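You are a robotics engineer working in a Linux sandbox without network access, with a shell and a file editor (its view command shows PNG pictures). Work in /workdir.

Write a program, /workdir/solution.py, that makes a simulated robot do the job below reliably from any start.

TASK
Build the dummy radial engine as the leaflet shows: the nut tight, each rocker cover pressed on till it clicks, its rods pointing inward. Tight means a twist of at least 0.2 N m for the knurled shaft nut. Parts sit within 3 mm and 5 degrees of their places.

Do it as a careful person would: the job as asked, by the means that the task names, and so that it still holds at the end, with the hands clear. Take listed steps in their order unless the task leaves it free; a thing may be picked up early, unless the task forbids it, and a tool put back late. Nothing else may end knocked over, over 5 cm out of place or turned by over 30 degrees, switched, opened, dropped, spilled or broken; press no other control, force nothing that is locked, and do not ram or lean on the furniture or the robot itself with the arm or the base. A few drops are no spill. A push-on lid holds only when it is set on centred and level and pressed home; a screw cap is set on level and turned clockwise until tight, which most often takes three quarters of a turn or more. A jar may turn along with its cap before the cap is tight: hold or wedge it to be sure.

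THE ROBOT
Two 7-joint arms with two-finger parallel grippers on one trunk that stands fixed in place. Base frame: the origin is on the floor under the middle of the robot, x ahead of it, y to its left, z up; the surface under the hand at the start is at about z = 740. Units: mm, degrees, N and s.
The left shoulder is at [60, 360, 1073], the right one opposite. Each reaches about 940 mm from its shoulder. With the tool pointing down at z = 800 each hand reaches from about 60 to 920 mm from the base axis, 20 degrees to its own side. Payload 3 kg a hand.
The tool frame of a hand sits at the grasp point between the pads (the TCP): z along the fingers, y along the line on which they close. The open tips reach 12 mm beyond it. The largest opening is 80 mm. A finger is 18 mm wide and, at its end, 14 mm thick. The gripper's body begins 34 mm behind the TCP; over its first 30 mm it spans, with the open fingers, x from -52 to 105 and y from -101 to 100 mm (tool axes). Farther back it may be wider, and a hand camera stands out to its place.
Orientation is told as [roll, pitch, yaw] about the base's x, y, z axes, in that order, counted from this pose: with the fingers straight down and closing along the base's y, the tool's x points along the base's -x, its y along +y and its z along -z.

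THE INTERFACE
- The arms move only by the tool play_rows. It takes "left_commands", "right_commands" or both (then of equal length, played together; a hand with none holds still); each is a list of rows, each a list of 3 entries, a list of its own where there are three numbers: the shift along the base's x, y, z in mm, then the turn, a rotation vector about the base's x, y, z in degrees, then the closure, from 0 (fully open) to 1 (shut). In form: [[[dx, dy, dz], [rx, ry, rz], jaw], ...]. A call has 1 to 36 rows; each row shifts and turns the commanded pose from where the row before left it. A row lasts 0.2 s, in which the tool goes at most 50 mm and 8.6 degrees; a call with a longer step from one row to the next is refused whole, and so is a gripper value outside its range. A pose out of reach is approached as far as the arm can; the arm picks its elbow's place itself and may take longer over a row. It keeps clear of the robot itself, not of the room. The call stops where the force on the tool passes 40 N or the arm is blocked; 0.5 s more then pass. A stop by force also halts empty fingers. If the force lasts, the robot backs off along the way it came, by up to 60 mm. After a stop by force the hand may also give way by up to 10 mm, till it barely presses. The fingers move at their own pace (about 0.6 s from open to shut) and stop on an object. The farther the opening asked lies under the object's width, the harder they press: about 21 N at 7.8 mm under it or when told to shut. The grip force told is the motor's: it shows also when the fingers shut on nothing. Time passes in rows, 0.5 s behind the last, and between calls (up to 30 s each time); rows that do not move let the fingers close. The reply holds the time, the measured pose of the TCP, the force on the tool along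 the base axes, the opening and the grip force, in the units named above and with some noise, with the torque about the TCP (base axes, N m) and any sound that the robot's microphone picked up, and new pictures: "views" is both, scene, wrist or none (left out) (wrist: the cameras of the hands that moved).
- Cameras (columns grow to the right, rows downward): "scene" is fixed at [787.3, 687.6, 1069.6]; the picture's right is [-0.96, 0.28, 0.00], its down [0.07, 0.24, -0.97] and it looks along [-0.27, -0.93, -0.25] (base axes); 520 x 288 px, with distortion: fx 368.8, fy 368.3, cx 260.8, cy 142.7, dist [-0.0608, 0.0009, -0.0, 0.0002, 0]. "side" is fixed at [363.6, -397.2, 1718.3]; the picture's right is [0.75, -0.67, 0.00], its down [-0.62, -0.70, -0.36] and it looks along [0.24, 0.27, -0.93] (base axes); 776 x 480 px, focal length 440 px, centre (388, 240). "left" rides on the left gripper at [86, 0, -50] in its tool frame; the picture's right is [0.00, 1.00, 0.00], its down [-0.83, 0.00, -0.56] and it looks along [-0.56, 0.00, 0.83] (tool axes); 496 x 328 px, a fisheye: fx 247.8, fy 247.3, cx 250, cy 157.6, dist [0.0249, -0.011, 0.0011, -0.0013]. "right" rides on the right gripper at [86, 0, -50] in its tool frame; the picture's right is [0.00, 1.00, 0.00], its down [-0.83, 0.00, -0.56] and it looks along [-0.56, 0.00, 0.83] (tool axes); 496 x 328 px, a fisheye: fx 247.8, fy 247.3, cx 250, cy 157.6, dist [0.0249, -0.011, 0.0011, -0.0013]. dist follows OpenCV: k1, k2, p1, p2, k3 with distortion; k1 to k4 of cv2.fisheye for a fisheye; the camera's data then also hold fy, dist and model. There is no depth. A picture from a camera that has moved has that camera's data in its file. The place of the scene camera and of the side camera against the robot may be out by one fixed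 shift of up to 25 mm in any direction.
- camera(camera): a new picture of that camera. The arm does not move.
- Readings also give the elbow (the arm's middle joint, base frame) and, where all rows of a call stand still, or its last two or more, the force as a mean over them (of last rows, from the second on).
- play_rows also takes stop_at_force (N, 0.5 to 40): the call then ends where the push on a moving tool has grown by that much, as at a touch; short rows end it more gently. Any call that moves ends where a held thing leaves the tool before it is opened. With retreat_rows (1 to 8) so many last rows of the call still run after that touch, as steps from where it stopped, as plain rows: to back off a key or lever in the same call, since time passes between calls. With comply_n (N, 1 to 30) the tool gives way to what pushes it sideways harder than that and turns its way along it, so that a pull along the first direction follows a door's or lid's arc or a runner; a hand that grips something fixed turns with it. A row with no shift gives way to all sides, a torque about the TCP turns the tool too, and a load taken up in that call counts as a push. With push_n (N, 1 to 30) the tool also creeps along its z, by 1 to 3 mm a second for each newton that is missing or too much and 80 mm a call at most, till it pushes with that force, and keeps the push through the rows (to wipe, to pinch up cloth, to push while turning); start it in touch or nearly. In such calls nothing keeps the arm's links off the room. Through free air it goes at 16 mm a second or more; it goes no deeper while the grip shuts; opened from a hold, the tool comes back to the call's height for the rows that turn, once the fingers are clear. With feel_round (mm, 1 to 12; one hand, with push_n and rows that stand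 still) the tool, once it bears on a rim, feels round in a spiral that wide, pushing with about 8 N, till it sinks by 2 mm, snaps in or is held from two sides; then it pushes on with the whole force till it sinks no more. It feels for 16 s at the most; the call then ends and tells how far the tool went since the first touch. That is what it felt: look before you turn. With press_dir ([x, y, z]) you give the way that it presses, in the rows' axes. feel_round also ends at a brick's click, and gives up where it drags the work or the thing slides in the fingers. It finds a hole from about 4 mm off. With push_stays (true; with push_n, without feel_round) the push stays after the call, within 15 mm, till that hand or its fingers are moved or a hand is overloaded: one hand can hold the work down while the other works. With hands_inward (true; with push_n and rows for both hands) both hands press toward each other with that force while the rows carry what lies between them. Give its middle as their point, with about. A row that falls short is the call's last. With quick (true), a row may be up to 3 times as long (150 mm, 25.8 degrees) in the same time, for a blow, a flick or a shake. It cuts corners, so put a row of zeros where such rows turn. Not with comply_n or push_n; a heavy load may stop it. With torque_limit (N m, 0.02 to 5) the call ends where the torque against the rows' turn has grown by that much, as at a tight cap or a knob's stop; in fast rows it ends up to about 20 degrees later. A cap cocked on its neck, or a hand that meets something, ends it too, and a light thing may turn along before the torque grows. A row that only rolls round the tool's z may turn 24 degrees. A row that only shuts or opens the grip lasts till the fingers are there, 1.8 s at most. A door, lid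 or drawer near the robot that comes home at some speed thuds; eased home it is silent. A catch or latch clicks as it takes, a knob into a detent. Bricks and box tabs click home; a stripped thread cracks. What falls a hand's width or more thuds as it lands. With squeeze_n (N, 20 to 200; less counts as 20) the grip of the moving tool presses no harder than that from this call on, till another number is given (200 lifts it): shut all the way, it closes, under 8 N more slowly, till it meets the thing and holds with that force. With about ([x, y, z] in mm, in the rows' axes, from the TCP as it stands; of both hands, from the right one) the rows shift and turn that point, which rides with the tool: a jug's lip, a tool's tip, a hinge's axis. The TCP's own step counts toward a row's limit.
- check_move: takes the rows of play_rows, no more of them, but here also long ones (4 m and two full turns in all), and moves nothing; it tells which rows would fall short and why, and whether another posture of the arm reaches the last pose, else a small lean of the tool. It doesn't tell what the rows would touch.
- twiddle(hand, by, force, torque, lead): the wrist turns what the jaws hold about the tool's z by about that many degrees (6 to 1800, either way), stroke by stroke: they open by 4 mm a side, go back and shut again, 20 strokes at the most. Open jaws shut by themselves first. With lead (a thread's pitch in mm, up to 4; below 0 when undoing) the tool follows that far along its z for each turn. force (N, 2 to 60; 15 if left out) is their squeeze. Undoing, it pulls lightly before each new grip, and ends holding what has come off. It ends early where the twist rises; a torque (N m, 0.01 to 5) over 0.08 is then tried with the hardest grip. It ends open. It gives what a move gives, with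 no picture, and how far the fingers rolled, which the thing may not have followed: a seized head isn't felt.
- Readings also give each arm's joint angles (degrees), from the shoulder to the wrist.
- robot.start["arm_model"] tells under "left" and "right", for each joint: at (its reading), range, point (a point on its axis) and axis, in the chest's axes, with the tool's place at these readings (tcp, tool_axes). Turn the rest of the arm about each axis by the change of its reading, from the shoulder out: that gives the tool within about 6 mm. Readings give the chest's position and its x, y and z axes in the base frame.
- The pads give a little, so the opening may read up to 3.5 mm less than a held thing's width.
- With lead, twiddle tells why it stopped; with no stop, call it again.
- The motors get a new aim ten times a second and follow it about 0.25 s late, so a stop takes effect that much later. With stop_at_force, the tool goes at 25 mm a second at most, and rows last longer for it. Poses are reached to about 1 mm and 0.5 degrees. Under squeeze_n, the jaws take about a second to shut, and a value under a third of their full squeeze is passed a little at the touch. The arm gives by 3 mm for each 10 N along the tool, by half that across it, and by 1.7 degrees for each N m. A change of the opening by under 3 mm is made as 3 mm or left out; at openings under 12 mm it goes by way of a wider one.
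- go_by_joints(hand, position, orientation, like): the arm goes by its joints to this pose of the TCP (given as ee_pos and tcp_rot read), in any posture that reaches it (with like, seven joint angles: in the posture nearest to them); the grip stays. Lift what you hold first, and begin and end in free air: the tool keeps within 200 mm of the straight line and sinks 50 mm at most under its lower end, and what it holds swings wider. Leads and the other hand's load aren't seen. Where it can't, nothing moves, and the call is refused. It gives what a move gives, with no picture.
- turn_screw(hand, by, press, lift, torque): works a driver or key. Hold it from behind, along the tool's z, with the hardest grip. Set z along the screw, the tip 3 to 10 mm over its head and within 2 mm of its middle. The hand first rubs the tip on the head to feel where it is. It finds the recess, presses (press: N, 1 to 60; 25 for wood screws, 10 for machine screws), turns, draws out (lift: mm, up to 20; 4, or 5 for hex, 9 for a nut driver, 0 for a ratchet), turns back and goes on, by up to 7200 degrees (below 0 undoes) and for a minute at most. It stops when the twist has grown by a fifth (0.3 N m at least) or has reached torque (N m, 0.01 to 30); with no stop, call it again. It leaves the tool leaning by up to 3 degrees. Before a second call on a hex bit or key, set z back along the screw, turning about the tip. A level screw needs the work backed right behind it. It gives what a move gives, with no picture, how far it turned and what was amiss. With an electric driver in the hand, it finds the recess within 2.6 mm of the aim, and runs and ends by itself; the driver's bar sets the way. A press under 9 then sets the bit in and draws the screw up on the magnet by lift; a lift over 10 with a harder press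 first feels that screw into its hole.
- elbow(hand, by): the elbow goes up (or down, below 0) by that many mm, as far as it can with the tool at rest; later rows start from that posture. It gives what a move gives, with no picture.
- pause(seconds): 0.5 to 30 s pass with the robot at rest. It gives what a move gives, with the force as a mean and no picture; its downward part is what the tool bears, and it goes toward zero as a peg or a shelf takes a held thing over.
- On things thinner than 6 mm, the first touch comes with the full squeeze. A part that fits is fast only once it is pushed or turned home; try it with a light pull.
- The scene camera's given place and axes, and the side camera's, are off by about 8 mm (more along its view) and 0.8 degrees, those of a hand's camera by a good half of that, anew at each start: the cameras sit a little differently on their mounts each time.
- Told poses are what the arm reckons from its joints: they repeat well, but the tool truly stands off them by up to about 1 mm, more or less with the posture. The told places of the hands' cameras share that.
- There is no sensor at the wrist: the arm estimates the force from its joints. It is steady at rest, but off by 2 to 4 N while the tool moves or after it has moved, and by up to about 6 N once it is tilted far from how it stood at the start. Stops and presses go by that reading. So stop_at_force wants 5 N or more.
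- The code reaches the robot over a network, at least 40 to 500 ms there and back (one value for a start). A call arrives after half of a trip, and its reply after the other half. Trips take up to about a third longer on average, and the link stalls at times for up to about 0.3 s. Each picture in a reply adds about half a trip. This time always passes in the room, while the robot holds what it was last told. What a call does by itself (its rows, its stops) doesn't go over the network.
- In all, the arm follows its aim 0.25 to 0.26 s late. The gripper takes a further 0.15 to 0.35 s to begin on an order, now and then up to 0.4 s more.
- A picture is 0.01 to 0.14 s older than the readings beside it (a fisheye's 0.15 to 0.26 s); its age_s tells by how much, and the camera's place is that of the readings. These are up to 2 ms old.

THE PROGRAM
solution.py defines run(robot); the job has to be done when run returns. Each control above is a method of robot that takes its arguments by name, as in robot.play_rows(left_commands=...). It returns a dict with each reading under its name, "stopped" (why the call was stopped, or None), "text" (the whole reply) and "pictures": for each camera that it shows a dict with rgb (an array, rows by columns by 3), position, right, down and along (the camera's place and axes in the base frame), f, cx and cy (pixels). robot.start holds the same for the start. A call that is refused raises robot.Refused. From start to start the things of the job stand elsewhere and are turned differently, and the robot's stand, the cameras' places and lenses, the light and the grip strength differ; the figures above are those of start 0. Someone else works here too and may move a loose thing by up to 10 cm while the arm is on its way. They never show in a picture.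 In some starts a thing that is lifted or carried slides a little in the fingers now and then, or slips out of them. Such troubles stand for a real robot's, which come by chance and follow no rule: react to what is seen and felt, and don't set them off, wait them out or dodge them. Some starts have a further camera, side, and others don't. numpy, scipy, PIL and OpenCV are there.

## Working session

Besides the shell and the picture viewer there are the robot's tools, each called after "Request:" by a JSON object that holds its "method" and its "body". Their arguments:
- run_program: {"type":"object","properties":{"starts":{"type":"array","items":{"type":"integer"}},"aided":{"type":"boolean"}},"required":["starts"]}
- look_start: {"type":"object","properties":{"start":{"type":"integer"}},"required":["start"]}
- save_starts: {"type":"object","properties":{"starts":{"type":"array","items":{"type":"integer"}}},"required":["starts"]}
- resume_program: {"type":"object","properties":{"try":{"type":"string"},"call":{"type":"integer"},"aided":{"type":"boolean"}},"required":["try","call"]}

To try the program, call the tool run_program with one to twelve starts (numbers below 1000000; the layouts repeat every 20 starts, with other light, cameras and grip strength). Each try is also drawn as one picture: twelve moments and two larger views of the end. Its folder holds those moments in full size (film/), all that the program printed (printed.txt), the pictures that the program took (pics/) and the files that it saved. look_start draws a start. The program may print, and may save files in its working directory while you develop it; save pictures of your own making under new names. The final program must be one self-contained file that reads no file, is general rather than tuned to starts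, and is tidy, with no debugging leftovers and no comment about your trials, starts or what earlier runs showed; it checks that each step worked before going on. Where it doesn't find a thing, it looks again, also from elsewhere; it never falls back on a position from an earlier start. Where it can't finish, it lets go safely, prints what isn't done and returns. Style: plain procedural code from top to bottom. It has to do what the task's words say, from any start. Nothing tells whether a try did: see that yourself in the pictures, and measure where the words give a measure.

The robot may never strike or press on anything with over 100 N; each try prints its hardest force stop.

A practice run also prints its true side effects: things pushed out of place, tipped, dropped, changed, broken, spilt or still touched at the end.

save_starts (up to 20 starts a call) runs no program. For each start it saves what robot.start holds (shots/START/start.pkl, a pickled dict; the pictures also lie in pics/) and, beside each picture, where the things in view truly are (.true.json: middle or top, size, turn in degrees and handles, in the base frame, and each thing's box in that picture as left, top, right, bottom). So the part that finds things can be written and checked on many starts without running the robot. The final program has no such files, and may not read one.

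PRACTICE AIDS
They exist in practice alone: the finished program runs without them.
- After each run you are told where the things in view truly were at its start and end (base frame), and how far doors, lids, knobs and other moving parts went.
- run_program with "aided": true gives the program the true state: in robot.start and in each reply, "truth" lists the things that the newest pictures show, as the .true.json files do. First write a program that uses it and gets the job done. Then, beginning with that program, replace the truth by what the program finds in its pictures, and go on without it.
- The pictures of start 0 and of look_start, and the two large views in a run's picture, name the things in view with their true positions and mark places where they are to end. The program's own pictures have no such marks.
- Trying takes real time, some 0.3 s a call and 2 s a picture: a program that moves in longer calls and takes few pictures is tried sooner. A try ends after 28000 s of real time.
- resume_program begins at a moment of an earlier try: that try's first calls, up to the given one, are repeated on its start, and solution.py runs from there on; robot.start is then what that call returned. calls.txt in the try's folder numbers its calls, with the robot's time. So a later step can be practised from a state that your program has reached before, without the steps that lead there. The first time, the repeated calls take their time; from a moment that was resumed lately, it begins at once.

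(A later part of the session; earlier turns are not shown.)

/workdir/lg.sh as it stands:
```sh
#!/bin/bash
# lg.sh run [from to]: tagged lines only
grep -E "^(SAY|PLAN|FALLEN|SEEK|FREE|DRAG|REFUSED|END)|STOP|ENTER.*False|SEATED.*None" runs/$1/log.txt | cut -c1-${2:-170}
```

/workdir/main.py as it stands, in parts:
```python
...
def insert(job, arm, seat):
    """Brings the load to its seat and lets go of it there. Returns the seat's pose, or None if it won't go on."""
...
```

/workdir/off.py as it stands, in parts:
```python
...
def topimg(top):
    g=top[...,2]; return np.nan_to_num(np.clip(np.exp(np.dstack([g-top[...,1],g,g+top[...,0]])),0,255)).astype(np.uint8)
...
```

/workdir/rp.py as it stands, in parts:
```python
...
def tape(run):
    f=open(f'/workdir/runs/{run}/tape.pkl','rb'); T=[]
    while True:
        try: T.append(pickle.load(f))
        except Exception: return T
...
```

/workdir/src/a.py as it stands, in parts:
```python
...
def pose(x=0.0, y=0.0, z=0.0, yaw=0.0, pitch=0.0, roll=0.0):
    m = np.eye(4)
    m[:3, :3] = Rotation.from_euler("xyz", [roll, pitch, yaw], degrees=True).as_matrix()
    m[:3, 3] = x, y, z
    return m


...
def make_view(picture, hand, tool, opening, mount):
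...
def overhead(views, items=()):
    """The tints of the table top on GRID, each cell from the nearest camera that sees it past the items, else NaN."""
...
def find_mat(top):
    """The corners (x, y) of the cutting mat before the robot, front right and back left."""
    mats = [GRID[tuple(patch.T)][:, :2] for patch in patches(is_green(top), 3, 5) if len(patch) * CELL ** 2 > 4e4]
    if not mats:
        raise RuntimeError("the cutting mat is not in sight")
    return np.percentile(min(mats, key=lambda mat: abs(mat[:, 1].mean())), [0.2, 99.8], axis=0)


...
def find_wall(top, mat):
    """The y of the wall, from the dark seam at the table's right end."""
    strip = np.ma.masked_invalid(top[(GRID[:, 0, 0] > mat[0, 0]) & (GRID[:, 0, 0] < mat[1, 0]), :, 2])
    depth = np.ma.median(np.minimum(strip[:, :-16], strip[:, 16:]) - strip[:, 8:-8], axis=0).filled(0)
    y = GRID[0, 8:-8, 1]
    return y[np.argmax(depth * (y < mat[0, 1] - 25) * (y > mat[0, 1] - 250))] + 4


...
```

Request:
{"method": "run_program", "body": {"starts": [135,139,131,140,141,142,143,144]}}

```text
start 135: the program ran to its end; ended at 880 s after 449 calls; force stops 0; side effects: none; picture: runs/028_start135/film.png
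truly, at the start (base frame, mm): engine backplate middle [444.0, -75.0, 787.0], turned -88.0 degrees; finned cylinder middle [320.0, 77.0, 755.0], turned 0.0 degrees; finned cylinder middle [473.0, 66.0, 755.0], turned 5.0 degrees; finned cylinder middle [360.0, 132.0, 755.0], turned 3.0 degrees; finned cylinder middle [455.0, 133.0, 755.0], turned 14.0 degrees; finned cylinder middle [360.0, 187.0, 755.0], turned -8.0 degrees; finned cylinder middle [459.0, 210.0, 755.0], turned -18.0 degrees; finned cylinder middle [357.0, 252.0, 755.0], turned 17.0 degrees; crankcase front middle [603.0, 149.0, 754.0], turned 120.0 degrees; ignition ring middle [621.0, -384.0, 744.0], turned 173.0 degrees; gear housing middle [460.0, 290.0, 752.0], turned -77.0 degrees; rocker cover middle [307.0, -216.0, 746.0], turned -10.0 degrees; rocker cover middle [559.0, -252.0, 746.0], turned 30.0 degrees; rocker cover middle [344.0, -270.0, 746.0], turned 7.0 degrees; rocker cover middle [435.0, -235.0, 746.0], turned 27.0 degrees; rocker cover middle [314.0, -333.0, 746.0], turned -40.0 degrees
truly, at the end (base frame, mm): engine backplate middle [443.0, -75.0, 787.0], turned -87.0 degrees; finned cylinder middle [485.0, -122.0, 775.0], turned -49.0 degrees; finned cylinder middle [387.0, -104.0, 775.0], turned -152.0 degrees; finned cylinder middle [432.0, -137.0, 775.0], turned -101.0 degrees; finned cylinder middle [506.0, -71.0, 775.0], turned 3.0 degrees; finned cylinder middle [385.0, -50.0, 775.0], turned 157.0 degrees; finned cylinder middle [480.0, -23.0, 775.0], turned 54.0 degrees; finned cylinder middle [426.0, -14.0, 775.0], turned 106.0 degrees; crankcase front middle [444.0, -75.0, 782.0], turned 174.0 degrees; ignition ring middle [444.0, -75.0, 786.0], turned -133.0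 degrees; gear housing middle [444.0, -75.0, 808.0], turned 157.0 degrees; rocker cover middle [431.0, -142.0, 790.0], turned -100.0 degrees; rocker cover middle [489.0, -126.0, 790.0], turned -49.0 degrees; rocker cover middle [483.0, -19.0, 790.0], turned 55.0 degrees; rocker cover middle [383.0, -107.0, 790.0], turned -152.0 degrees; rocker cover middle [380.0, -48.0, 790.0], turned 158.0 degrees
#331 The nut took a twist of 0.43 N m.
#449 The engine is built.

start 139: the program ran to its end; ended at 1009 s after 575 calls; force stops 0; side effects: none; picture: runs/028_start139/film.png
truly, at the start (base frame, mm): engine backplate middle [557.0, -86.0, 787.0], turned -84.0 degrees; finned cylinder middle [372.0, 25.0, 755.0], turned 4.0 degrees; finned cylinder middle [467.0, 69.0, 755.0], turned -19.0 degrees; finned cylinder middle [392.0, 135.0, 755.0], turned -4.0 degrees; finned cylinder middle [513.0, 131.0, 755.0], turned 7.0 degrees; finned cylinder middle [401.0, 197.0, 755.0], turned 8.0 degrees; finned cylinder middle [508.0, 237.0, 755.0], turned 27.0 degrees; finned cylinder middle [477.0, 307.0, 755.0], turned 1.0 degrees; crankcase front middle [635.0, 107.0, 754.0], turned 33.0 degrees; ignition ring middle [374.0, -94.0, 744.0], turned -55.0 degrees; gear housing middle [620.0, 266.0, 752.0], turned -169.0 degrees; rocker cover middle [402.0, -205.0, 746.0], turned -37.0 degrees; rocker cover middle [547.0, -237.0, 746.0], turned 5.0 degrees; rocker cover middle [361.0, -286.0, 746.0], turned 10.0 degrees; rocker cover middle [458.0, -275.0, 746.0], turned -32.0 degrees; rocker cover middle [412.0, -344.0, 746.0], turned 8.0 degrees
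truly, at the end (base frame, mm): engine backplate middle [557.0, -86.0, 787.0], turned -84.0 degrees; finned cylinder middle [620.0, -80.0, 775.0], turned 8.0 degrees; finned cylinder middle [601.0, -131.0, 775.0], turned -44.0 degrees; finned cylinder middle [536.0, -27.0, 775.0], turned 109.0 degrees; finned cylinder middle [591.0, -33.0, 775.0], turned 57.0 degrees; finned cylinder middle [550.0, -149.0, 775.0], turned -97.0 degrees; finned cylinder middle [498.0, -65.0, 775.0], turned 160.0 degrees; finned cylinder middle [503.0, -119.0, 775.0], turned -149.0 degrees; crankcase front middle [556.0, -86.0, 782.0], turned -13.0 degrees; ignition ring middle [557.0, -86.0, 786.0], turned -101.0 degrees; gear housing middle [556.0, -86.0, 808.0], turned 67.0 degrees; rocker cover middle [493.0, -63.0, 790.0], turned 161.0 degrees; rocker cover middle [498.0, -122.0, 790.0], turned -149.0 degrees; rocker cover middle [625.0, -78.0, 790.0], turned 5.0 degrees; rocker cover middle [534.0, -21.0, 790.0], turned 109.0 degrees; rocker cover middle [606.0, -135.0, 790.0], turned -46.0 degrees
#459 The nut took a twist of 0.20 N m.
#575 The engine is built.

start 131: the program ran to its end; ended at 1124 s after 505 calls; force stops 0; side effects: none; picture: runs/028_start131/film.png
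truly, at the start (base frame, mm): engine backplate middle [441.0, -135.0, 787.0], turned -93.0 degrees; finned cylinder middle [317.0, 17.0, 755.0], turned 1.0 degrees; finned cylinder middle [484.0, 17.0, 755.0], turned -6.0 degrees; finned cylinder middle [319.0, 75.0, 755.0], turned -4.0 degrees; finned cylinder middle [419.0, 72.0, 755.0], turned -1.0 degrees; finned cylinder middle [315.0, 143.0, 755.0], turned -8.0 degrees; finned cylinder middle [437.0, 177.0, 755.0], turned -22.0 degrees; finned cylinder middle [339.0, 243.0, 755.0], turned 26.0 degrees; crankcase front middle [590.0, 91.0, 754.0], turned 161.0 degrees; ignition ring middle [549.0, -348.0, 744.0], turned 176.0 degrees; gear housing middle [544.0, 229.0, 752.0], turned -23.0 degrees; rocker cover middle [324.0, -286.0, 746.0], turned -9.0 degrees; rocker cover middle [437.0, -286.0, 746.0], turned 3.0 degrees; rocker cover middle [360.0, -340.0, 746.0], turned 7.0 degrees; rocker cover middle [437.0, -346.0, 746.0], turned -2.0 degrees; rocker cover middle [448.0, -469.0, 746.0], turned 20.0 degrees
truly, at the end (base frame, mm): engine backplate middle [441.0, -135.0, 787.0], turned -94.0 degrees; finned cylinder middle [477.0, -187.0, 775.0], turned -55.0 degrees; finned cylinder middle [383.0, -158.0, 775.0], turned -157.0 degrees; finned cylinder middle [504.0, -140.0, 775.0], turned -3.0 degrees; finned cylinder middle [387.0, -104.0, 775.0], turned 150.0 degrees; finned cylinder middle [432.0, -73.0, 775.0], turned 98.0 degrees; finned cylinder middle [484.0, -89.0, 775.0], turned 46.0 degrees; finned cylinder middle [423.0, -195.0, 775.0], turned -107.0 degrees; crankcase front middle [441.0, -134.0, 782.0], turned -153.0 degrees; ignition ring middle [441.0, -134.0, 786.0], turned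 -137.0 degrees; gear housing middle [441.0, -135.0, 808.0], turned -83.0 degrees; rocker cover middle [382.0, -101.0, 790.0], turned 151.0 degrees; rocker cover middle [421.0, -200.0, 790.0], turned -107.0 degrees; rocker cover middle [488.0, -85.0, 790.0], turned 47.0 degrees; rocker cover middle [431.0, -67.0, 790.0], turned 99.0 degrees; rocker cover middle [480.0, -191.0, 790.0], turned -55.0 degrees
#69 Looking again: the fingers did not close well on a cylinder
#388 The nut took a twist of 0.42 N m.
#505 The engine is built.

start 140: the program ran to its end; ended at 842 s after 451 calls; force stops 0; side effects: none; picture: runs/028_start140/film.png
truly, at the start (base frame, mm): engine backplate middle [628.0, -132.0, 787.0], turned -88.0 degrees; finned cylinder middle [462.0, -94.0, 755.0], turned 29.0 degrees; finned cylinder middle [545.0, 14.0, 755.0], turned 9.0 degrees; finned cylinder middle [405.0, -21.0, 755.0], turned 4.0 degrees; finned cylinder middle [680.0, 66.0, 755.0], turned 38.0 degrees; finned cylinder middle [439.0, 104.0, 755.0], turned -25.0 degrees; finned cylinder middle [556.0, 73.0, 755.0], turned -1.0 degrees; finned cylinder middle [438.0, 189.0, 755.0], turned 33.0 degrees; crankcase front middle [820.0, 111.0, 754.0], turned -86.0 degrees; ignition ring middle [708.0, -403.0, 744.0], turned -173.0 degrees; gear housing middle [709.0, 182.0, 752.0], turned -98.0 degrees; rocker cover middle [401.0, -198.0, 746.0], turned -16.0 degrees; rocker cover middle [683.0, -298.0, 746.0], turned -9.0 degrees; rocker cover middle [516.0, -281.0, 746.0], turned 20.0 degrees; rocker cover middle [603.0, -329.0, 746.0], turned 3.0 degrees; rocker cover middle [416.0, -290.0, 746.0], turned 0.0 degrees
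truly, at the end (base frame, mm): engine backplate middle [628.0, -132.0, 787.0], turned -87.0 degrees; finned cylinder middle [691.0, -129.0, 775.0], turned 2.0 degrees; finned cylinder middle [570.0, -107.0, 775.0], turned 157.0 degrees; finned cylinder middle [664.0, -81.0, 775.0], turned 54.0 degrees; finned cylinder middle [617.0, -194.0, 775.0], turned -100.0 degrees; finned cylinder middle [670.0, -179.0, 775.0], turned -49.0 degrees; finned cylinder middle [573.0, -162.0, 775.0], turned -151.0 degrees; finned cylinder middle [611.0, -71.0, 775.0], turned 107.0 degrees; crankcase front middle [628.0, -132.0, 782.0], turned -133.0 degrees; ignition ring middle [627.0, -131.0, 786.0], turned 139.0 degrees; gear housing middle [628.0, -132.0, 808.0], turned 34.0 degrees; rocker cover middle [667.0, -76.0, 790.0], turned 54.0 degrees; rocker cover middle [565.0, -105.0, 790.0], turned 158.0 degrees; rocker cover middle [673.0, -184.0, 790.0], turned -49.0 degrees; rocker cover middle [616.0, -199.0, 790.0], turned -100.0 degrees; rocker cover middle [696.0, -129.0, 790.0], turned 2.0 degrees
#346 The nut took a twist of 0.29 N m.
#451 The engine is built.

start 141: the program ran to its end; ended at 73 s after 36 calls; force stops 0; side effects: none; picture: runs/028_start141/film.png
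truly, at the start (base frame, mm): engine backplate middle [578.0, -80.0, 787.0], turned -90.0 degrees; finned cylinder middle [417.0, 67.0, 755.0], turned -8.0 degrees; finned cylinder middle [615.0, 72.0, 755.0], turned 11.0 degrees; finned cylinder middle [457.0, 128.0, 755.0], turned 1.0 degrees; finned cylinder middle [658.0, 154.0, 755.0], turned 14.0 degrees; finned cylinder middle [431.0, 190.0, 755.0], turned -14.0 degrees; finned cylinder middle [553.0, 160.0, 755.0], turned -1.0 degrees; finned cylinder middle [538.0, 294.0, 755.0], turned -20.0 degrees; crankcase front middle [776.0, 273.0, 754.0], turned -2.0 degrees; ignition ring middle [737.0, -416.0, 744.0], turned 110.0 degrees; gear housing middle [414.0, 385.0, 752.0], turned -161.0 degrees; rocker cover middle [407.0, -217.0, 746.0], turned 16.0 degrees; rocker cover middle [644.0, -219.0, 746.0], turned 14.0 degrees; rocker cover middle [435.0, -287.0, 746.0], turned -30.0 degrees; rocker cover middle [542.0, -276.0, 746.0], turned -2.0 degrees; rocker cover middle [397.0, -350.0, 746.0], turned -5.0 degrees
truly, at the end (base frame, mm): engine backplate middle [516.0, -82.0, 787.0], turned -91.0 degrees; finned cylinder middle [417.0, 67.0, 755.0], turned -8.0 degrees; finned cylinder middle [615.0, 72.0, 755.0], turned 11.0 degrees; finned cylinder middle [457.0, 128.0, 755.0], turned 1.0 degrees; finned cylinder middle [658.0, 154.0, 755.0], turned 14.0 degrees; finned cylinder middle [431.0, 190.0, 755.0], turned -14.0 degrees; finned cylinder middle [553.0, 160.0, 755.0], turned -1.0 degrees; finned cylinder middle [538.0, 294.0, 755.0], turned -20.0 degrees; crankcase front middle [776.0, 273.0, 754.0], turned -2.0 degrees; ignition ring middle [737.0, -416.0, 744.0], turned 110.0 degrees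; gear housing middle [414.0, 385.0, 752.0], turned -161.0 degrees; rocker cover middle [407.0, -217.0, 746.0], turned 16.0 degrees; rocker cover middle [644.0, -219.0, 746.0], turned 14.0 degrees; rocker cover middle [435.0, -287.0, 746.0], turned -30.0 degrees; rocker cover middle [542.0, -276.0, 746.0], turned -2.0 degrees; rocker cover middle [397.0, -350.0, 746.0], turned -5.0 degrees
#30 Looking again: the plate is not where it was
#36 Looking again: the right arm does not reach a place
#36 Looking again: the right arm does not reach a place
#36 Looking again: the right arm does not reach a place
#36 Looking again: the right arm does not reach a place
#36 Looking again: the right arm does not reach a place
#36 Looking again: the right arm does not reach a place
#36 Stopping: too much went wrong
#36 While taking a hand clear: the right arm does not reach a place
#36 Not done: 7 x cylinder not mounted; 1 x crankcase front not mounted; 1 x ignition ring not mounted; 1 x gear housing not mounted; 1 x shaft nut not mounted; 7 x rocker cover not mounted; the nut is not tight

start 142: the program ran to its end; ended at 998 s after 467 calls; force stops 0; side effects: none; picture: runs/028_start142/film.png
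truly, at the start (base frame, mm): engine backplate middle [632.0, -83.0, 787.0], turned -96.0 degrees; finned cylinder middle [461.0, -52.0, 755.0], turned -2.0 degrees; finned cylinder middle [552.0, 67.0, 755.0], turned 16.0 degrees; finned cylinder middle [456.0, 104.0, 755.0], turned 17.0 degrees; finned cylinder middle [694.0, 105.0, 755.0], turned 34.0 degrees; finned cylinder middle [482.0, 187.0, 755.0], turned 3.0 degrees; finned cylinder middle [594.0, 215.0, 755.0], turned 2.0 degrees; finned cylinder middle [473.0, 296.0, 755.0], turned -17.0 degrees; crankcase front middle [753.0, 251.0, 754.0], turned -139.0 degrees; ignition ring middle [738.0, -319.0, 744.0], turned -77.0 degrees; gear housing middle [630.0, 285.0, 752.0], turned 74.0 degrees; rocker cover middle [461.0, -210.0, 746.0], turned -35.0 degrees; rocker cover middle [606.0, -229.0, 746.0], turned 4.0 degrees; rocker cover middle [505.0, -286.0, 746.0], turned -3.0 degrees; rocker cover middle [595.0, -296.0, 746.0], turned -16.0 degrees; rocker cover middle [472.0, -344.0, 746.0], turned -5.0 degrees
truly, at the end (base frame, mm): engine backplate middle [632.0, -82.0, 787.0], turned -97.0 degrees; finned cylinder middle [677.0, -38.0, 775.0], turned 44.0 degrees; finned cylinder middle [626.0, -20.0, 775.0], turned 96.0 degrees; finned cylinder middle [695.0, -90.0, 775.0], turned -7.0 degrees; finned cylinder middle [611.0, -142.0, 775.0], turned -110.0 degrees; finned cylinder middle [666.0, -136.0, 775.0], turned -59.0 degrees; finned cylinder middle [579.0, -48.0, 775.0], turned 148.0 degrees; finned cylinder middle [572.0, -103.0, 775.0], turned -162.0 degrees; crankcase front middle [632.0, -82.0, 782.0], turned -95.0 degrees; ignition ring middle [632.0, -82.0, 786.0], turned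 -33.0 degrees; gear housing middle [633.0, -82.0, 808.0], turned -63.0 degrees; rocker cover middle [700.0, -91.0, 790.0], turned -6.0 degrees; rocker cover middle [567.0, -105.0, 790.0], turned -162.0 degrees; rocker cover middle [625.0, -14.0, 790.0], turned 96.0 degrees; rocker cover middle [668.0, -141.0, 790.0], turned -58.0 degrees; rocker cover middle [682.0, -35.0, 790.0], turned 45.0 degrees
#352 The nut took a twist of 0.33 N m.
#467 The engine is built.

start 143: the program ran to its end; ended at 976 s after 462 calls; force stops 0; side effects: none; picture: runs/028_start143/film.png
truly, at the start (base frame, mm): engine backplate middle [608.0, -133.0, 787.0], turned -99.0 degrees; finned cylinder middle [433.0, -116.0, 755.0], turned -15.0 degrees; finned cylinder middle [543.0, 26.0, 755.0], turned 1.0 degrees; finned cylinder middle [455.0, 30.0, 755.0], turned -3.0 degrees; finned cylinder middle [584.0, 86.0, 755.0], turned 7.0 degrees; finned cylinder middle [448.0, 114.0, 755.0], turned -3.0 degrees; finned cylinder middle [649.0, 154.0, 755.0], turned -4.0 degrees; finned cylinder middle [504.0, 224.0, 755.0], turned -20.0 degrees; crankcase front middle [674.0, 74.0, 754.0], turned -90.0 degrees; ignition ring middle [661.0, -526.0, 744.0], turned 5.0 degrees; gear housing middle [679.0, 223.0, 752.0], turned 41.0 degrees; rocker cover middle [442.0, -247.0, 746.0], turned -9.0 degrees; rocker cover middle [612.0, -284.0, 746.0], turned 4.0 degrees; rocker cover middle [422.0, -316.0, 746.0], turned 31.0 degrees; rocker cover middle [511.0, -301.0, 746.0], turned -3.0 degrees; rocker cover middle [452.0, -396.0, 746.0], turned -5.0 degrees
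truly, at the end (base frame, mm): engine backplate middle [608.0, -132.0, 787.0], turned -102.0 degrees; finned cylinder middle [656.0, -92.0, 775.0], turned 39.0 degrees; finned cylinder middle [559.0, -94.0, 775.0], turned 142.0 degrees; finned cylinder middle [670.0, -145.0, 775.0], turned -13.0 degrees; finned cylinder middle [636.0, -188.0, 775.0], turned -64.0 degrees; finned cylinder middle [607.0, -69.0, 775.0], turned 91.0 degrees; finned cylinder middle [581.0, -189.0, 775.0], turned -115.0 degrees; finned cylinder middle [547.0, -147.0, 775.0], turned -166.0 degrees; crankcase front middle [608.0, -132.0, 782.0], turned 0.0 degrees; ignition ring middle [608.0, -131.0, 786.0], turned -174.0 degrees; gear housing middle [608.0, -132.0, 808.0], turned -139.0 degrees; rocker cover middle [607.0, -63.0, 790.0], turned 90.0 degrees; rocker cover middle [579.0, -194.0, 790.0], turned -115.0 degrees; rocker cover middle [554.0, -90.0, 790.0], turned 143.0 degrees; rocker cover middle [639.0, -193.0, 790.0], turned -64.0 degrees; rocker cover middle [661.0, -89.0, 790.0], turned 42.0 degrees
#345 The nut took a twist of 0.40 N m.
#462 The engine is built.

start 144: the program ran to its end; ended at 2374 s after 926 calls; force stops 0; side effects: none; picture: runs/028_start144/film.png
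truly, at the start (base frame, mm): engine backplate middle [476.0, -90.0, 787.0], turned 95.0 degrees; finned cylinder middle [358.0, 53.0, 755.0], turned 6.0 degrees; finned cylinder middle [488.0, 66.0, 755.0], turned 7.0 degrees; finned cylinder middle [355.0, 134.0, 755.0], turned -15.0 degrees; finned cylinder middle [581.0, 89.0, 755.0], turned -28.0 degrees; finned cylinder middle [382.0, 198.0, 755.0], turned -4.0 degrees; finned cylinder middle [490.0, 136.0, 755.0], turned -37.0 degrees; finned cylinder middle [443.0, 280.0, 755.0], turned -18.0 degrees; crankcase front middle [751.0, 218.0, 754.0], turned 155.0 degrees; ignition ring middle [643.0, -273.0, 744.0], turned 25.0 degrees; gear housing middle [696.0, 120.0, 752.0], turned -142.0 degrees; rocker cover middle [411.0, -239.0, 746.0], turned -6.0 degrees; rocker cover middle [520.0, -234.0, 746.0], turned -3.0 degrees; rocker cover middle [405.0, -296.0, 746.0], turned -20.0 degrees; rocker cover middle [501.0, -287.0, 746.0], turned -7.0 degrees; rocker cover middle [473.0, -415.0, 746.0], turned -20.0 degrees
truly, at the end (base frame, mm): engine backplate middle [476.0, -91.0, 787.0], turned 95.0 degrees; finned cylinder middle [530.0, -58.0, 775.0], turned 31.0 degrees; finned cylinder middle [441.0, -143.0, 775.0], turned -123.0 degrees; finned cylinder middle [495.0, -150.0, 775.0], turned -72.0 degrees; finned cylinder middle [535.0, -113.0, 775.0], turned -21.0 degrees; finned cylinder middle [432.0, -45.0, 775.0], turned 134.0 degrees; finned cylinder middle [484.0, -28.0, 775.0], turned 83.0 degrees; finned cylinder middle [413.0, -96.0, 775.0], turned -175.0 degrees; crankcase front middle [476.0, -90.0, 782.0], turned 31.0 degrees; ignition ring middle [476.0, -90.0, 786.0], turned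 -102.0 degrees; gear housing middle [476.0, -90.0, 808.0], turned 94.0 degrees; rocker cover middle [407.0, -96.0, 790.0], turned -175.0 degrees; rocker cover middle [438.0, -148.0, 790.0], turned -123.0 degrees; rocker cover middle [428.0, -41.0, 790.0], turned 134.0 degrees; rocker cover middle [497.0, -156.0, 790.0], turned -72.0 degrees; rocker cover middle [535.0, -55.0, 790.0], turned 31.0 degrees
#69 Looking again: the fingers did not close well on a cylinder
#158 Looking again: the cylinder slipped out of the fingers
#391 Looking again: the cylinder slipped out of the fingers
#818 The nut took a twist of 0.29 N m.
#926 The engine is built.
```

```bash
cd /workdir; tail -32 runs/028_start141/log.txt | cut -c1-200; ./lg.sh 028_start144 | head -120
```

```text
#20 40.3 r4 [716.3, -332.1, 938.4] [0.0, 8.1, 0.1] op 79.9 0.0 F [1.5, 0.5, 1.5] T 0.01 PIC 
#21 41.8 rJ [716.0, -171.1, 938.8] [-0.1, 8.1, 0.2] op 79.9 0.0 F [2.7, 0.6, 3.1] T 0.01   [15, 36, 0, 85, 2, 67, 14]
#22 43.3 r4 [716.3, -172.0, 938.2] [0.0, 8.1, 0.1] op 79.9 0.1 F [2.0, 0.5, 3.2] T 0.06 PIC 
#23 45.5 rJ [501.5, -171.5, 924.3] [0.0, 19.9, -0.1] op 79.9 0.1 F [2.6, 1.1, 2.3] T 0.02   [17, 10, 4, 126, 7, 62, 17]
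#24 47.1 r4 [501.9, -171.6, 923.9] [0.0, 20.0, -0.1] op 79.9 0.1 F [2.4, 1.1, 2.1] T 0.03 PIC 
ROOM [ 376. -458.  734.  294.] -544.0 727.48 440.0 1616
ENGINE [574.78 -80.7 ] 51 0.8437093041340816
#25 51.3 rJ [299.8, -350.0, 1139.5] [0.1, 0.3, 0.1] op 79.9 0.0 F [3.0, 0.7, 2.8] T 0.12   [2, -61, 0, 156, 0, 85, 2]
#26 54.3 lJ [564.5, -11.0, 915.0] [-0.1, 0.1, 0.0] op 79.9 0.1 F [0.8, 0.1, -0.4] T -0.12   [36, 24, 1, 110, 0, 46, 36]
#27 55.8 l4 [564.6, -10.5, 905.0] [-0.2, 0.1, 0.0] op 79.9 0.1 F [0.7, 0.1, -1.0] T -0.18 PIC 
   fit engine q 0.86 [ 2.43 -5.   -1.91  0.03  0.22  0.46] at [580.19 -81.98 738.09] 51.2
#28 57.1 l2 [564.3, -10.6, 914.6] [-0.2, 0.1, 0.0] op 79.9 0.1 F [1.5, -0.3, -1.5] T -0.13  
#29 59.1 lJ [594.7, -150.7, 914.7] [0.0, -0.1, 0.1] op 79.9 0.0 F [0.9, 0.1, -1.7] T -0.13   [42, 44, 2, 77, -2, 60, 45]
#30 60.9 l5 [594.7, -150.6, 865.5] [0.0, -0.1, 0.1] op 79.9 0.2 F [1.2, -0.2, -1.4] T -0.18 PIC 
   fit engine q 0.12 [ 5.57  0.74  2.38 -0.05  1.2  -2.68] at [577.73 -75.91 742.38] 48.1
SAY Looking again: the plate is not where it was
#31 62.8 l3 [594.4, -150.8, 915.2] [0.0, -0.1, 0.1] op 79.9 0.1 F [1.3, -0.1, 0.0] T -0.29  
#32 65.5 lJ [429.7, 250.6, 1019.7] [-0.1, 14.8, 0.0] op 79.9 0.0 F [2.1, 0.7, -1.7] T 0.04   [15, -16, 0, 142, 4, 68, 13]
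#33 67.0 l4 [430.1, 250.2, 1019.6] [-0.1, 14.9, 0.0] op 79.9 0.1 F [2.0, 0.7, -1.6] T 0.0 PIC 
#34 69.5 lJ [299.3, 540.3, 1140.0] [-0.2, 0.0, 0.1] op 79.9 0.1 F [1.0, -0.3, -1.8] T -0.05   [-38, -48, 1, 150, 1, 78, -38]
#35 71.7 rJ [430.0, -250.0, 1019.3] [0.2, 15.0, 0.2] op 79.9 0.1 F [-0.7, -0.4, 2.0] T 0.01   [14, -16, 1, 142, 4, 69, 12]
#36 73.2 r4 [429.8, -250.3, 1019.8] [0.2, 14.9, 0.2] op 79.9 0.0 F [-0.6, -0.3, 2.1] T 0.01 PIC 
SAY Looking again: the right arm does not reach a place
SAY Looking again: the right arm does not reach a place
SAY Looking again: the right arm does not reach a place
SAY Looking again: the right arm does not reach a place
SAY Looking again: the right arm does not reach a place
SAY Looking again: the right arm does not reach a place
SAY Stopping: too much went wrong
SAY While taking a hand clear: the right arm does not reach a place
SAY Not done: 7 x cylinder not mounted; 1 x crankcase front not mounted; 1 x ignition ring not mounted; 1 x gear housing not mounted; 1 x shaft nut not mounted; 7 x rocker cover not mounted; the nut i
END cpu 3
PLAN cylinder left hold 0 cost 0 w 28/42 tilt 0 from [382.11  56.68 740.  ] 6 seat 1
SAY Looking again: the fingers did not close well on a cylinder
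FALLEN cylinder q 0.72 spot [360.22  -7.09 756.33] at [359.5   -6.68 748.78] [-0. -0. -8.] tilt 0
SEEK cylinder [358.28  -6.74 754.  ] True
PLAN cylinder right hold 0 cost 0 w 28/42 tilt 0 from [379.33  -9.47 740.  ] -8 seat 3
ENTER cylinder False height 3.6 err [ 0.86  0.07 -0.12]
PLAN cylinder left hold 0 cost 0 w 28/42 tilt 0 from [509.78 122.4  740.  ] -37 seat -3
PLAN cylinder left hold 0 cost 0 w 28/42 tilt 0 from [601.91  78.45 740.  ] -27 seat 2
#158 400.1 l3 [583.3, 88.2, 823.9] [0.1, 0.0, 152.4] op 0.0 20.2 F [0.2, -0.8, -0.3] T 0.02  STOP stopped in row 3 (left hand): the held thing left the tool; the commande
SAY Looking again: the cylinder slipped out of the fingers
FALLEN cylinder q 0.67 spot [531.25  25.68 756.42] at [532.9   25.16 755.46] [-129.   -4.  -44.] tilt 129
SEEK cylinder [537.99  34.83 754.  ] True
FALLEN cylinder q 0.77 spot [492.    66.3  757.32] at [492.47  66.87 749.22] [-0. -0.  8.] tilt 0
SEEK cylinder [489.11  65.28 756.18] True
PLAN cylinder left hold [   0.  -20. -100.] cost 88 w 66/80 tilt 129 from [541.96   6.32 762.76] -44 RELAY
FREE [555.   188.   788.23] [  0.  76. 180.] tilt 47 fall 19
FALLEN cylinder q 0.71 spot [584.82 164.64 762.28] at [586.19 162.38 757.12] [-170.  -10.  136.] tilt 166
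SEEK cylinder [562.12 184.65 752.  ] True
PLAN cylinder left hold [ -0. -20. -40.] cost 75 w 33/47 tilt 166 from [574.34 176.13 769.79] 136 RELAY
FREE [555.  188.  794.7] [  0.  76. 180.] tilt 74 fall 0
#266 714.9 l6 [555.3, 187.8, 813.2] [0.0, 76.1, 180.0] op 27.0 25.3 F [-3.9, 0.9, -2.0] T -0.09  STOP stopped in row 3 (left hand): the force on the tool changed by as mu
FALLEN cylinder q 0.67 spot [578.61 210.58 756.83] at [582.26 209.56 755.34] [134.  -4.  10.] tilt 133
SEEK cylinder [560.44 189.91 752.  ] True
PLAN cylinder right hold [ -0. -20. 100.] cost 48 w 67/80 tilt 133 from [600.38 219.63 763.12] 10 RELAY
FREE [555.   188.   788.23] [  0.  76. 180.] tilt 38 fall 24
FALLEN cylinder q 0.63 spot [518.05 190.91 759.75] at [512.73 194.36 755.77] [-91.  -3.  94.] tilt 91
SEEK cylinder [559.65 191.33 752.  ] True
PLAN cylinder left hold [0. 0. 0.] cost 30 w 59/73 tilt 91 from [520.77 214.96 757.04] 94 RELAY
FREE [580.   183.   784.95] [ 0. 72. 45.] tilt 19 fall 17
FALLEN cylinder q 0.73 spot [588.97 199.14 755.64] at [588.58 199.48 749.42] [  0.  -0. 108.] tilt 0
SEEK cylinder [583.44 185.64 752.  ] True
PLAN cylinder left hold 0 cost 0 w 28/42 tilt 0 from [582.34 218.49 740.  ] 108 seat 2
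PLAN cylinder left hold 0 cost 0 w 28/42 tilt 0 from [406.27 196.8  740.  ] -3 seat -2
PLAN cylinder left hold 0 cost 0 w 28/42 tilt 0 from [378.6  128.81 740.  ] -15 seat 1
PLAN cylinder left hold 1 cost 3 w 28/42 tilt 0 from [465.3  273.54 740.  ] -18 seat -1
#391 1058.3 l5 [445.4, 278.9, 864.6] [-0.1, -0.3, 162.3] op 0.0 19.0 F [-0.2, 1.3, -0.4] T -0.15  STOP stopped in row 5 (left hand): the held thing left the tool; the com
SAY Looking again: the cylinder slipped out of the fingers
FALLEN cylinder q 0.79 spot [488.35  84.04 756.72] at [488.43  85.12 749.13] [ 0. -0. 43.] tilt 0
SEEK cylinder [487.78  85.   754.  ] True
FALLEN cylinder q 0.22 spot [787.87 554.37 777.56] at [778.61 559.29 783.59] [-102.   37.  -25.] tilt 100
FALLEN cylinder q 0.25 spot [778.61 559.29 783.59] at [760.04 567.84 773.21] [ 96.  -7. 172.] tilt 96
SEEK cylinder [759.46 511.28 817.26] False
FALLEN cylinder q 0.19 spot [720.32 510.8  818.94] at [728.99 528.47 827.43] [129.  58. 122.] tilt 110
FALLEN cylinder q 0.21 spot [728.99 528.47 827.43] at [714.54 543.3  842.94] [ 70.  10. -94.] tilt 70
SEEK cylinder [720.32 510.8  818.94] False
FALLEN cylinder q 0.26 spot [812.51 549.09 791.2 ] at [796.85 563.4  806.45] [-102.   19.  -24.] tilt 102
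FALLEN cylinder q 0.24 spot [796.85 563.4  806.45] at [787.   564.19 790.81] [-108.  -54.    0.] tilt 101
SEEK cylinder [788.29 512.39 815.7 ] False
FALLEN cylinder q 0.67 spot [461.23 298.91 756.85] at [470.27 306.   755.3 ] [132.  -4.   6.] tilt 132
SEEK cylinder [472.21 300.25 752.85] True
PLAN cylinder right hold [ -0. -20. 100.] cost 44 w 59/73 tilt 132 from [488.98 315.08 762.89] 6 RELAY
FREE [555.   213.   788.23] [  0.  76. 180.] tilt 36 fall 15
FALLEN cylinder q 0.72 spot [536.79 219.88 755.64] at [536.44 219.84 749.54] [  1.   0. 101.] tilt 1
SEEK cylinder [560.43 212.69 752.  ] True
PLAN cylinder left hold 0 cost 0 w 28/42 tilt 0 from [532.69 239.48 740.  ] 101 seat -1
PLAN cylinder left hold 0 cost 0 w 28/42 tilt 0 from [503.02  98.81 740.  ] 43 seat 0
PLAN crankcase front left hold 0 cost 0 w 40/54 tilt 0 from [750.35 219.25 740.  ] 0 seat 0
PLAN ignition ring right hold 0 cost 0 w 59/73 tilt 0 from [ 644.78 -272.62  740.  ] 0 seat 0
PLAN gear housing left hold 0 cost 0 w 44/58 tilt 0 from [696.36 120.29 740.  ] 0 seat 0
   SEATED gear housing None
   SEATED gear housing None
FALLEN gear housing q 0.77 spot [477.95 -90.08 792.63] at [477.97 -89.8  807.58] [ 1. -2.  0.] tilt 2
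SEEK gear housing [475.59 -89.68 806.93] True
PLAN shaft nut right hold 0 cost 0 w 26/40 tilt 0 from [ 659.43 -415.3   740.  ] 0 seat 1
SAY The nut took a twist of 0.29 N m.
PLAN rocker cover right hold 0 cost 0 w 30/44 tilt 0 from [ 491.7  -421.14  740.  ] -21 seat 3
PLAN rocker cover right hold 3 cost 4 w 30/44 tilt 0 from [ 370.28 -364.23  740.  ] 19 seat -3
PLAN rocker cover right hold 0 cost 0 w 30/44 tilt 0 from [ 608.64 -380.81  740.  ] 14 seat 2
PLAN rocker cover right hold 0 cost 0 w 30/44 tilt 0 from [ 423.37 -302.79  740.  ] -20 seat -2
   SEATED rocker cover None
PLAN rocker cover right hold 0 cost 0 w 30/44 tilt 0 from [ 520.65 -289.17  740.  ] -7 seat 1
PLAN rocker cover left hold 6 cost 6 w 16/30 tilt 0 from [ 430.6  -241.33  740.  ] -7 seat -1
PLAN rocker cover right hold 6 cost 6 w 16/30 tilt 0 from [ 539.48 -235.04  740.  ] -3 seat 0
SAY The engine is built.
END cpu 396
```

```bash
cd /workdir && export OMP_NUM_THREADS=1 OPENBLAS_NUM_THREADS=1; cat > /tmp/t3.py <<'EOF'
import sys; sys.path.insert(0,'/workdir')
from rp import *
def tview(T,n,mount=np.eye(4)):
    r=T[n][2]; h=list(r['pictures'])[0]; ro,pi,ya=r[h+'_tcp_rot']
    return make_view(r['pictures'][h],h,pose(*r[h+'_ee_pos'],ya,pi,ro),r[h+'_opening'],mount)
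if __name__=='__main__':
    T=tape('028_start141'); ims=[]
    for ns in ((3,6),(33,36)):
        vs=[tview(T,n) for n in ns]; top=overhead(vs); mat=find_mat(top); print(mat.ravel(),find_wall(top,mat))
        ims.append(topimg(top))
    cv2.imwrite('v/m1.png',np.vstack(ims))
EOF
python3 /tmp/t3.py
```

```text
[ 378. -456.  732.  292.] -544.0
[ 380. -106.  730.  294.] -348.0
```

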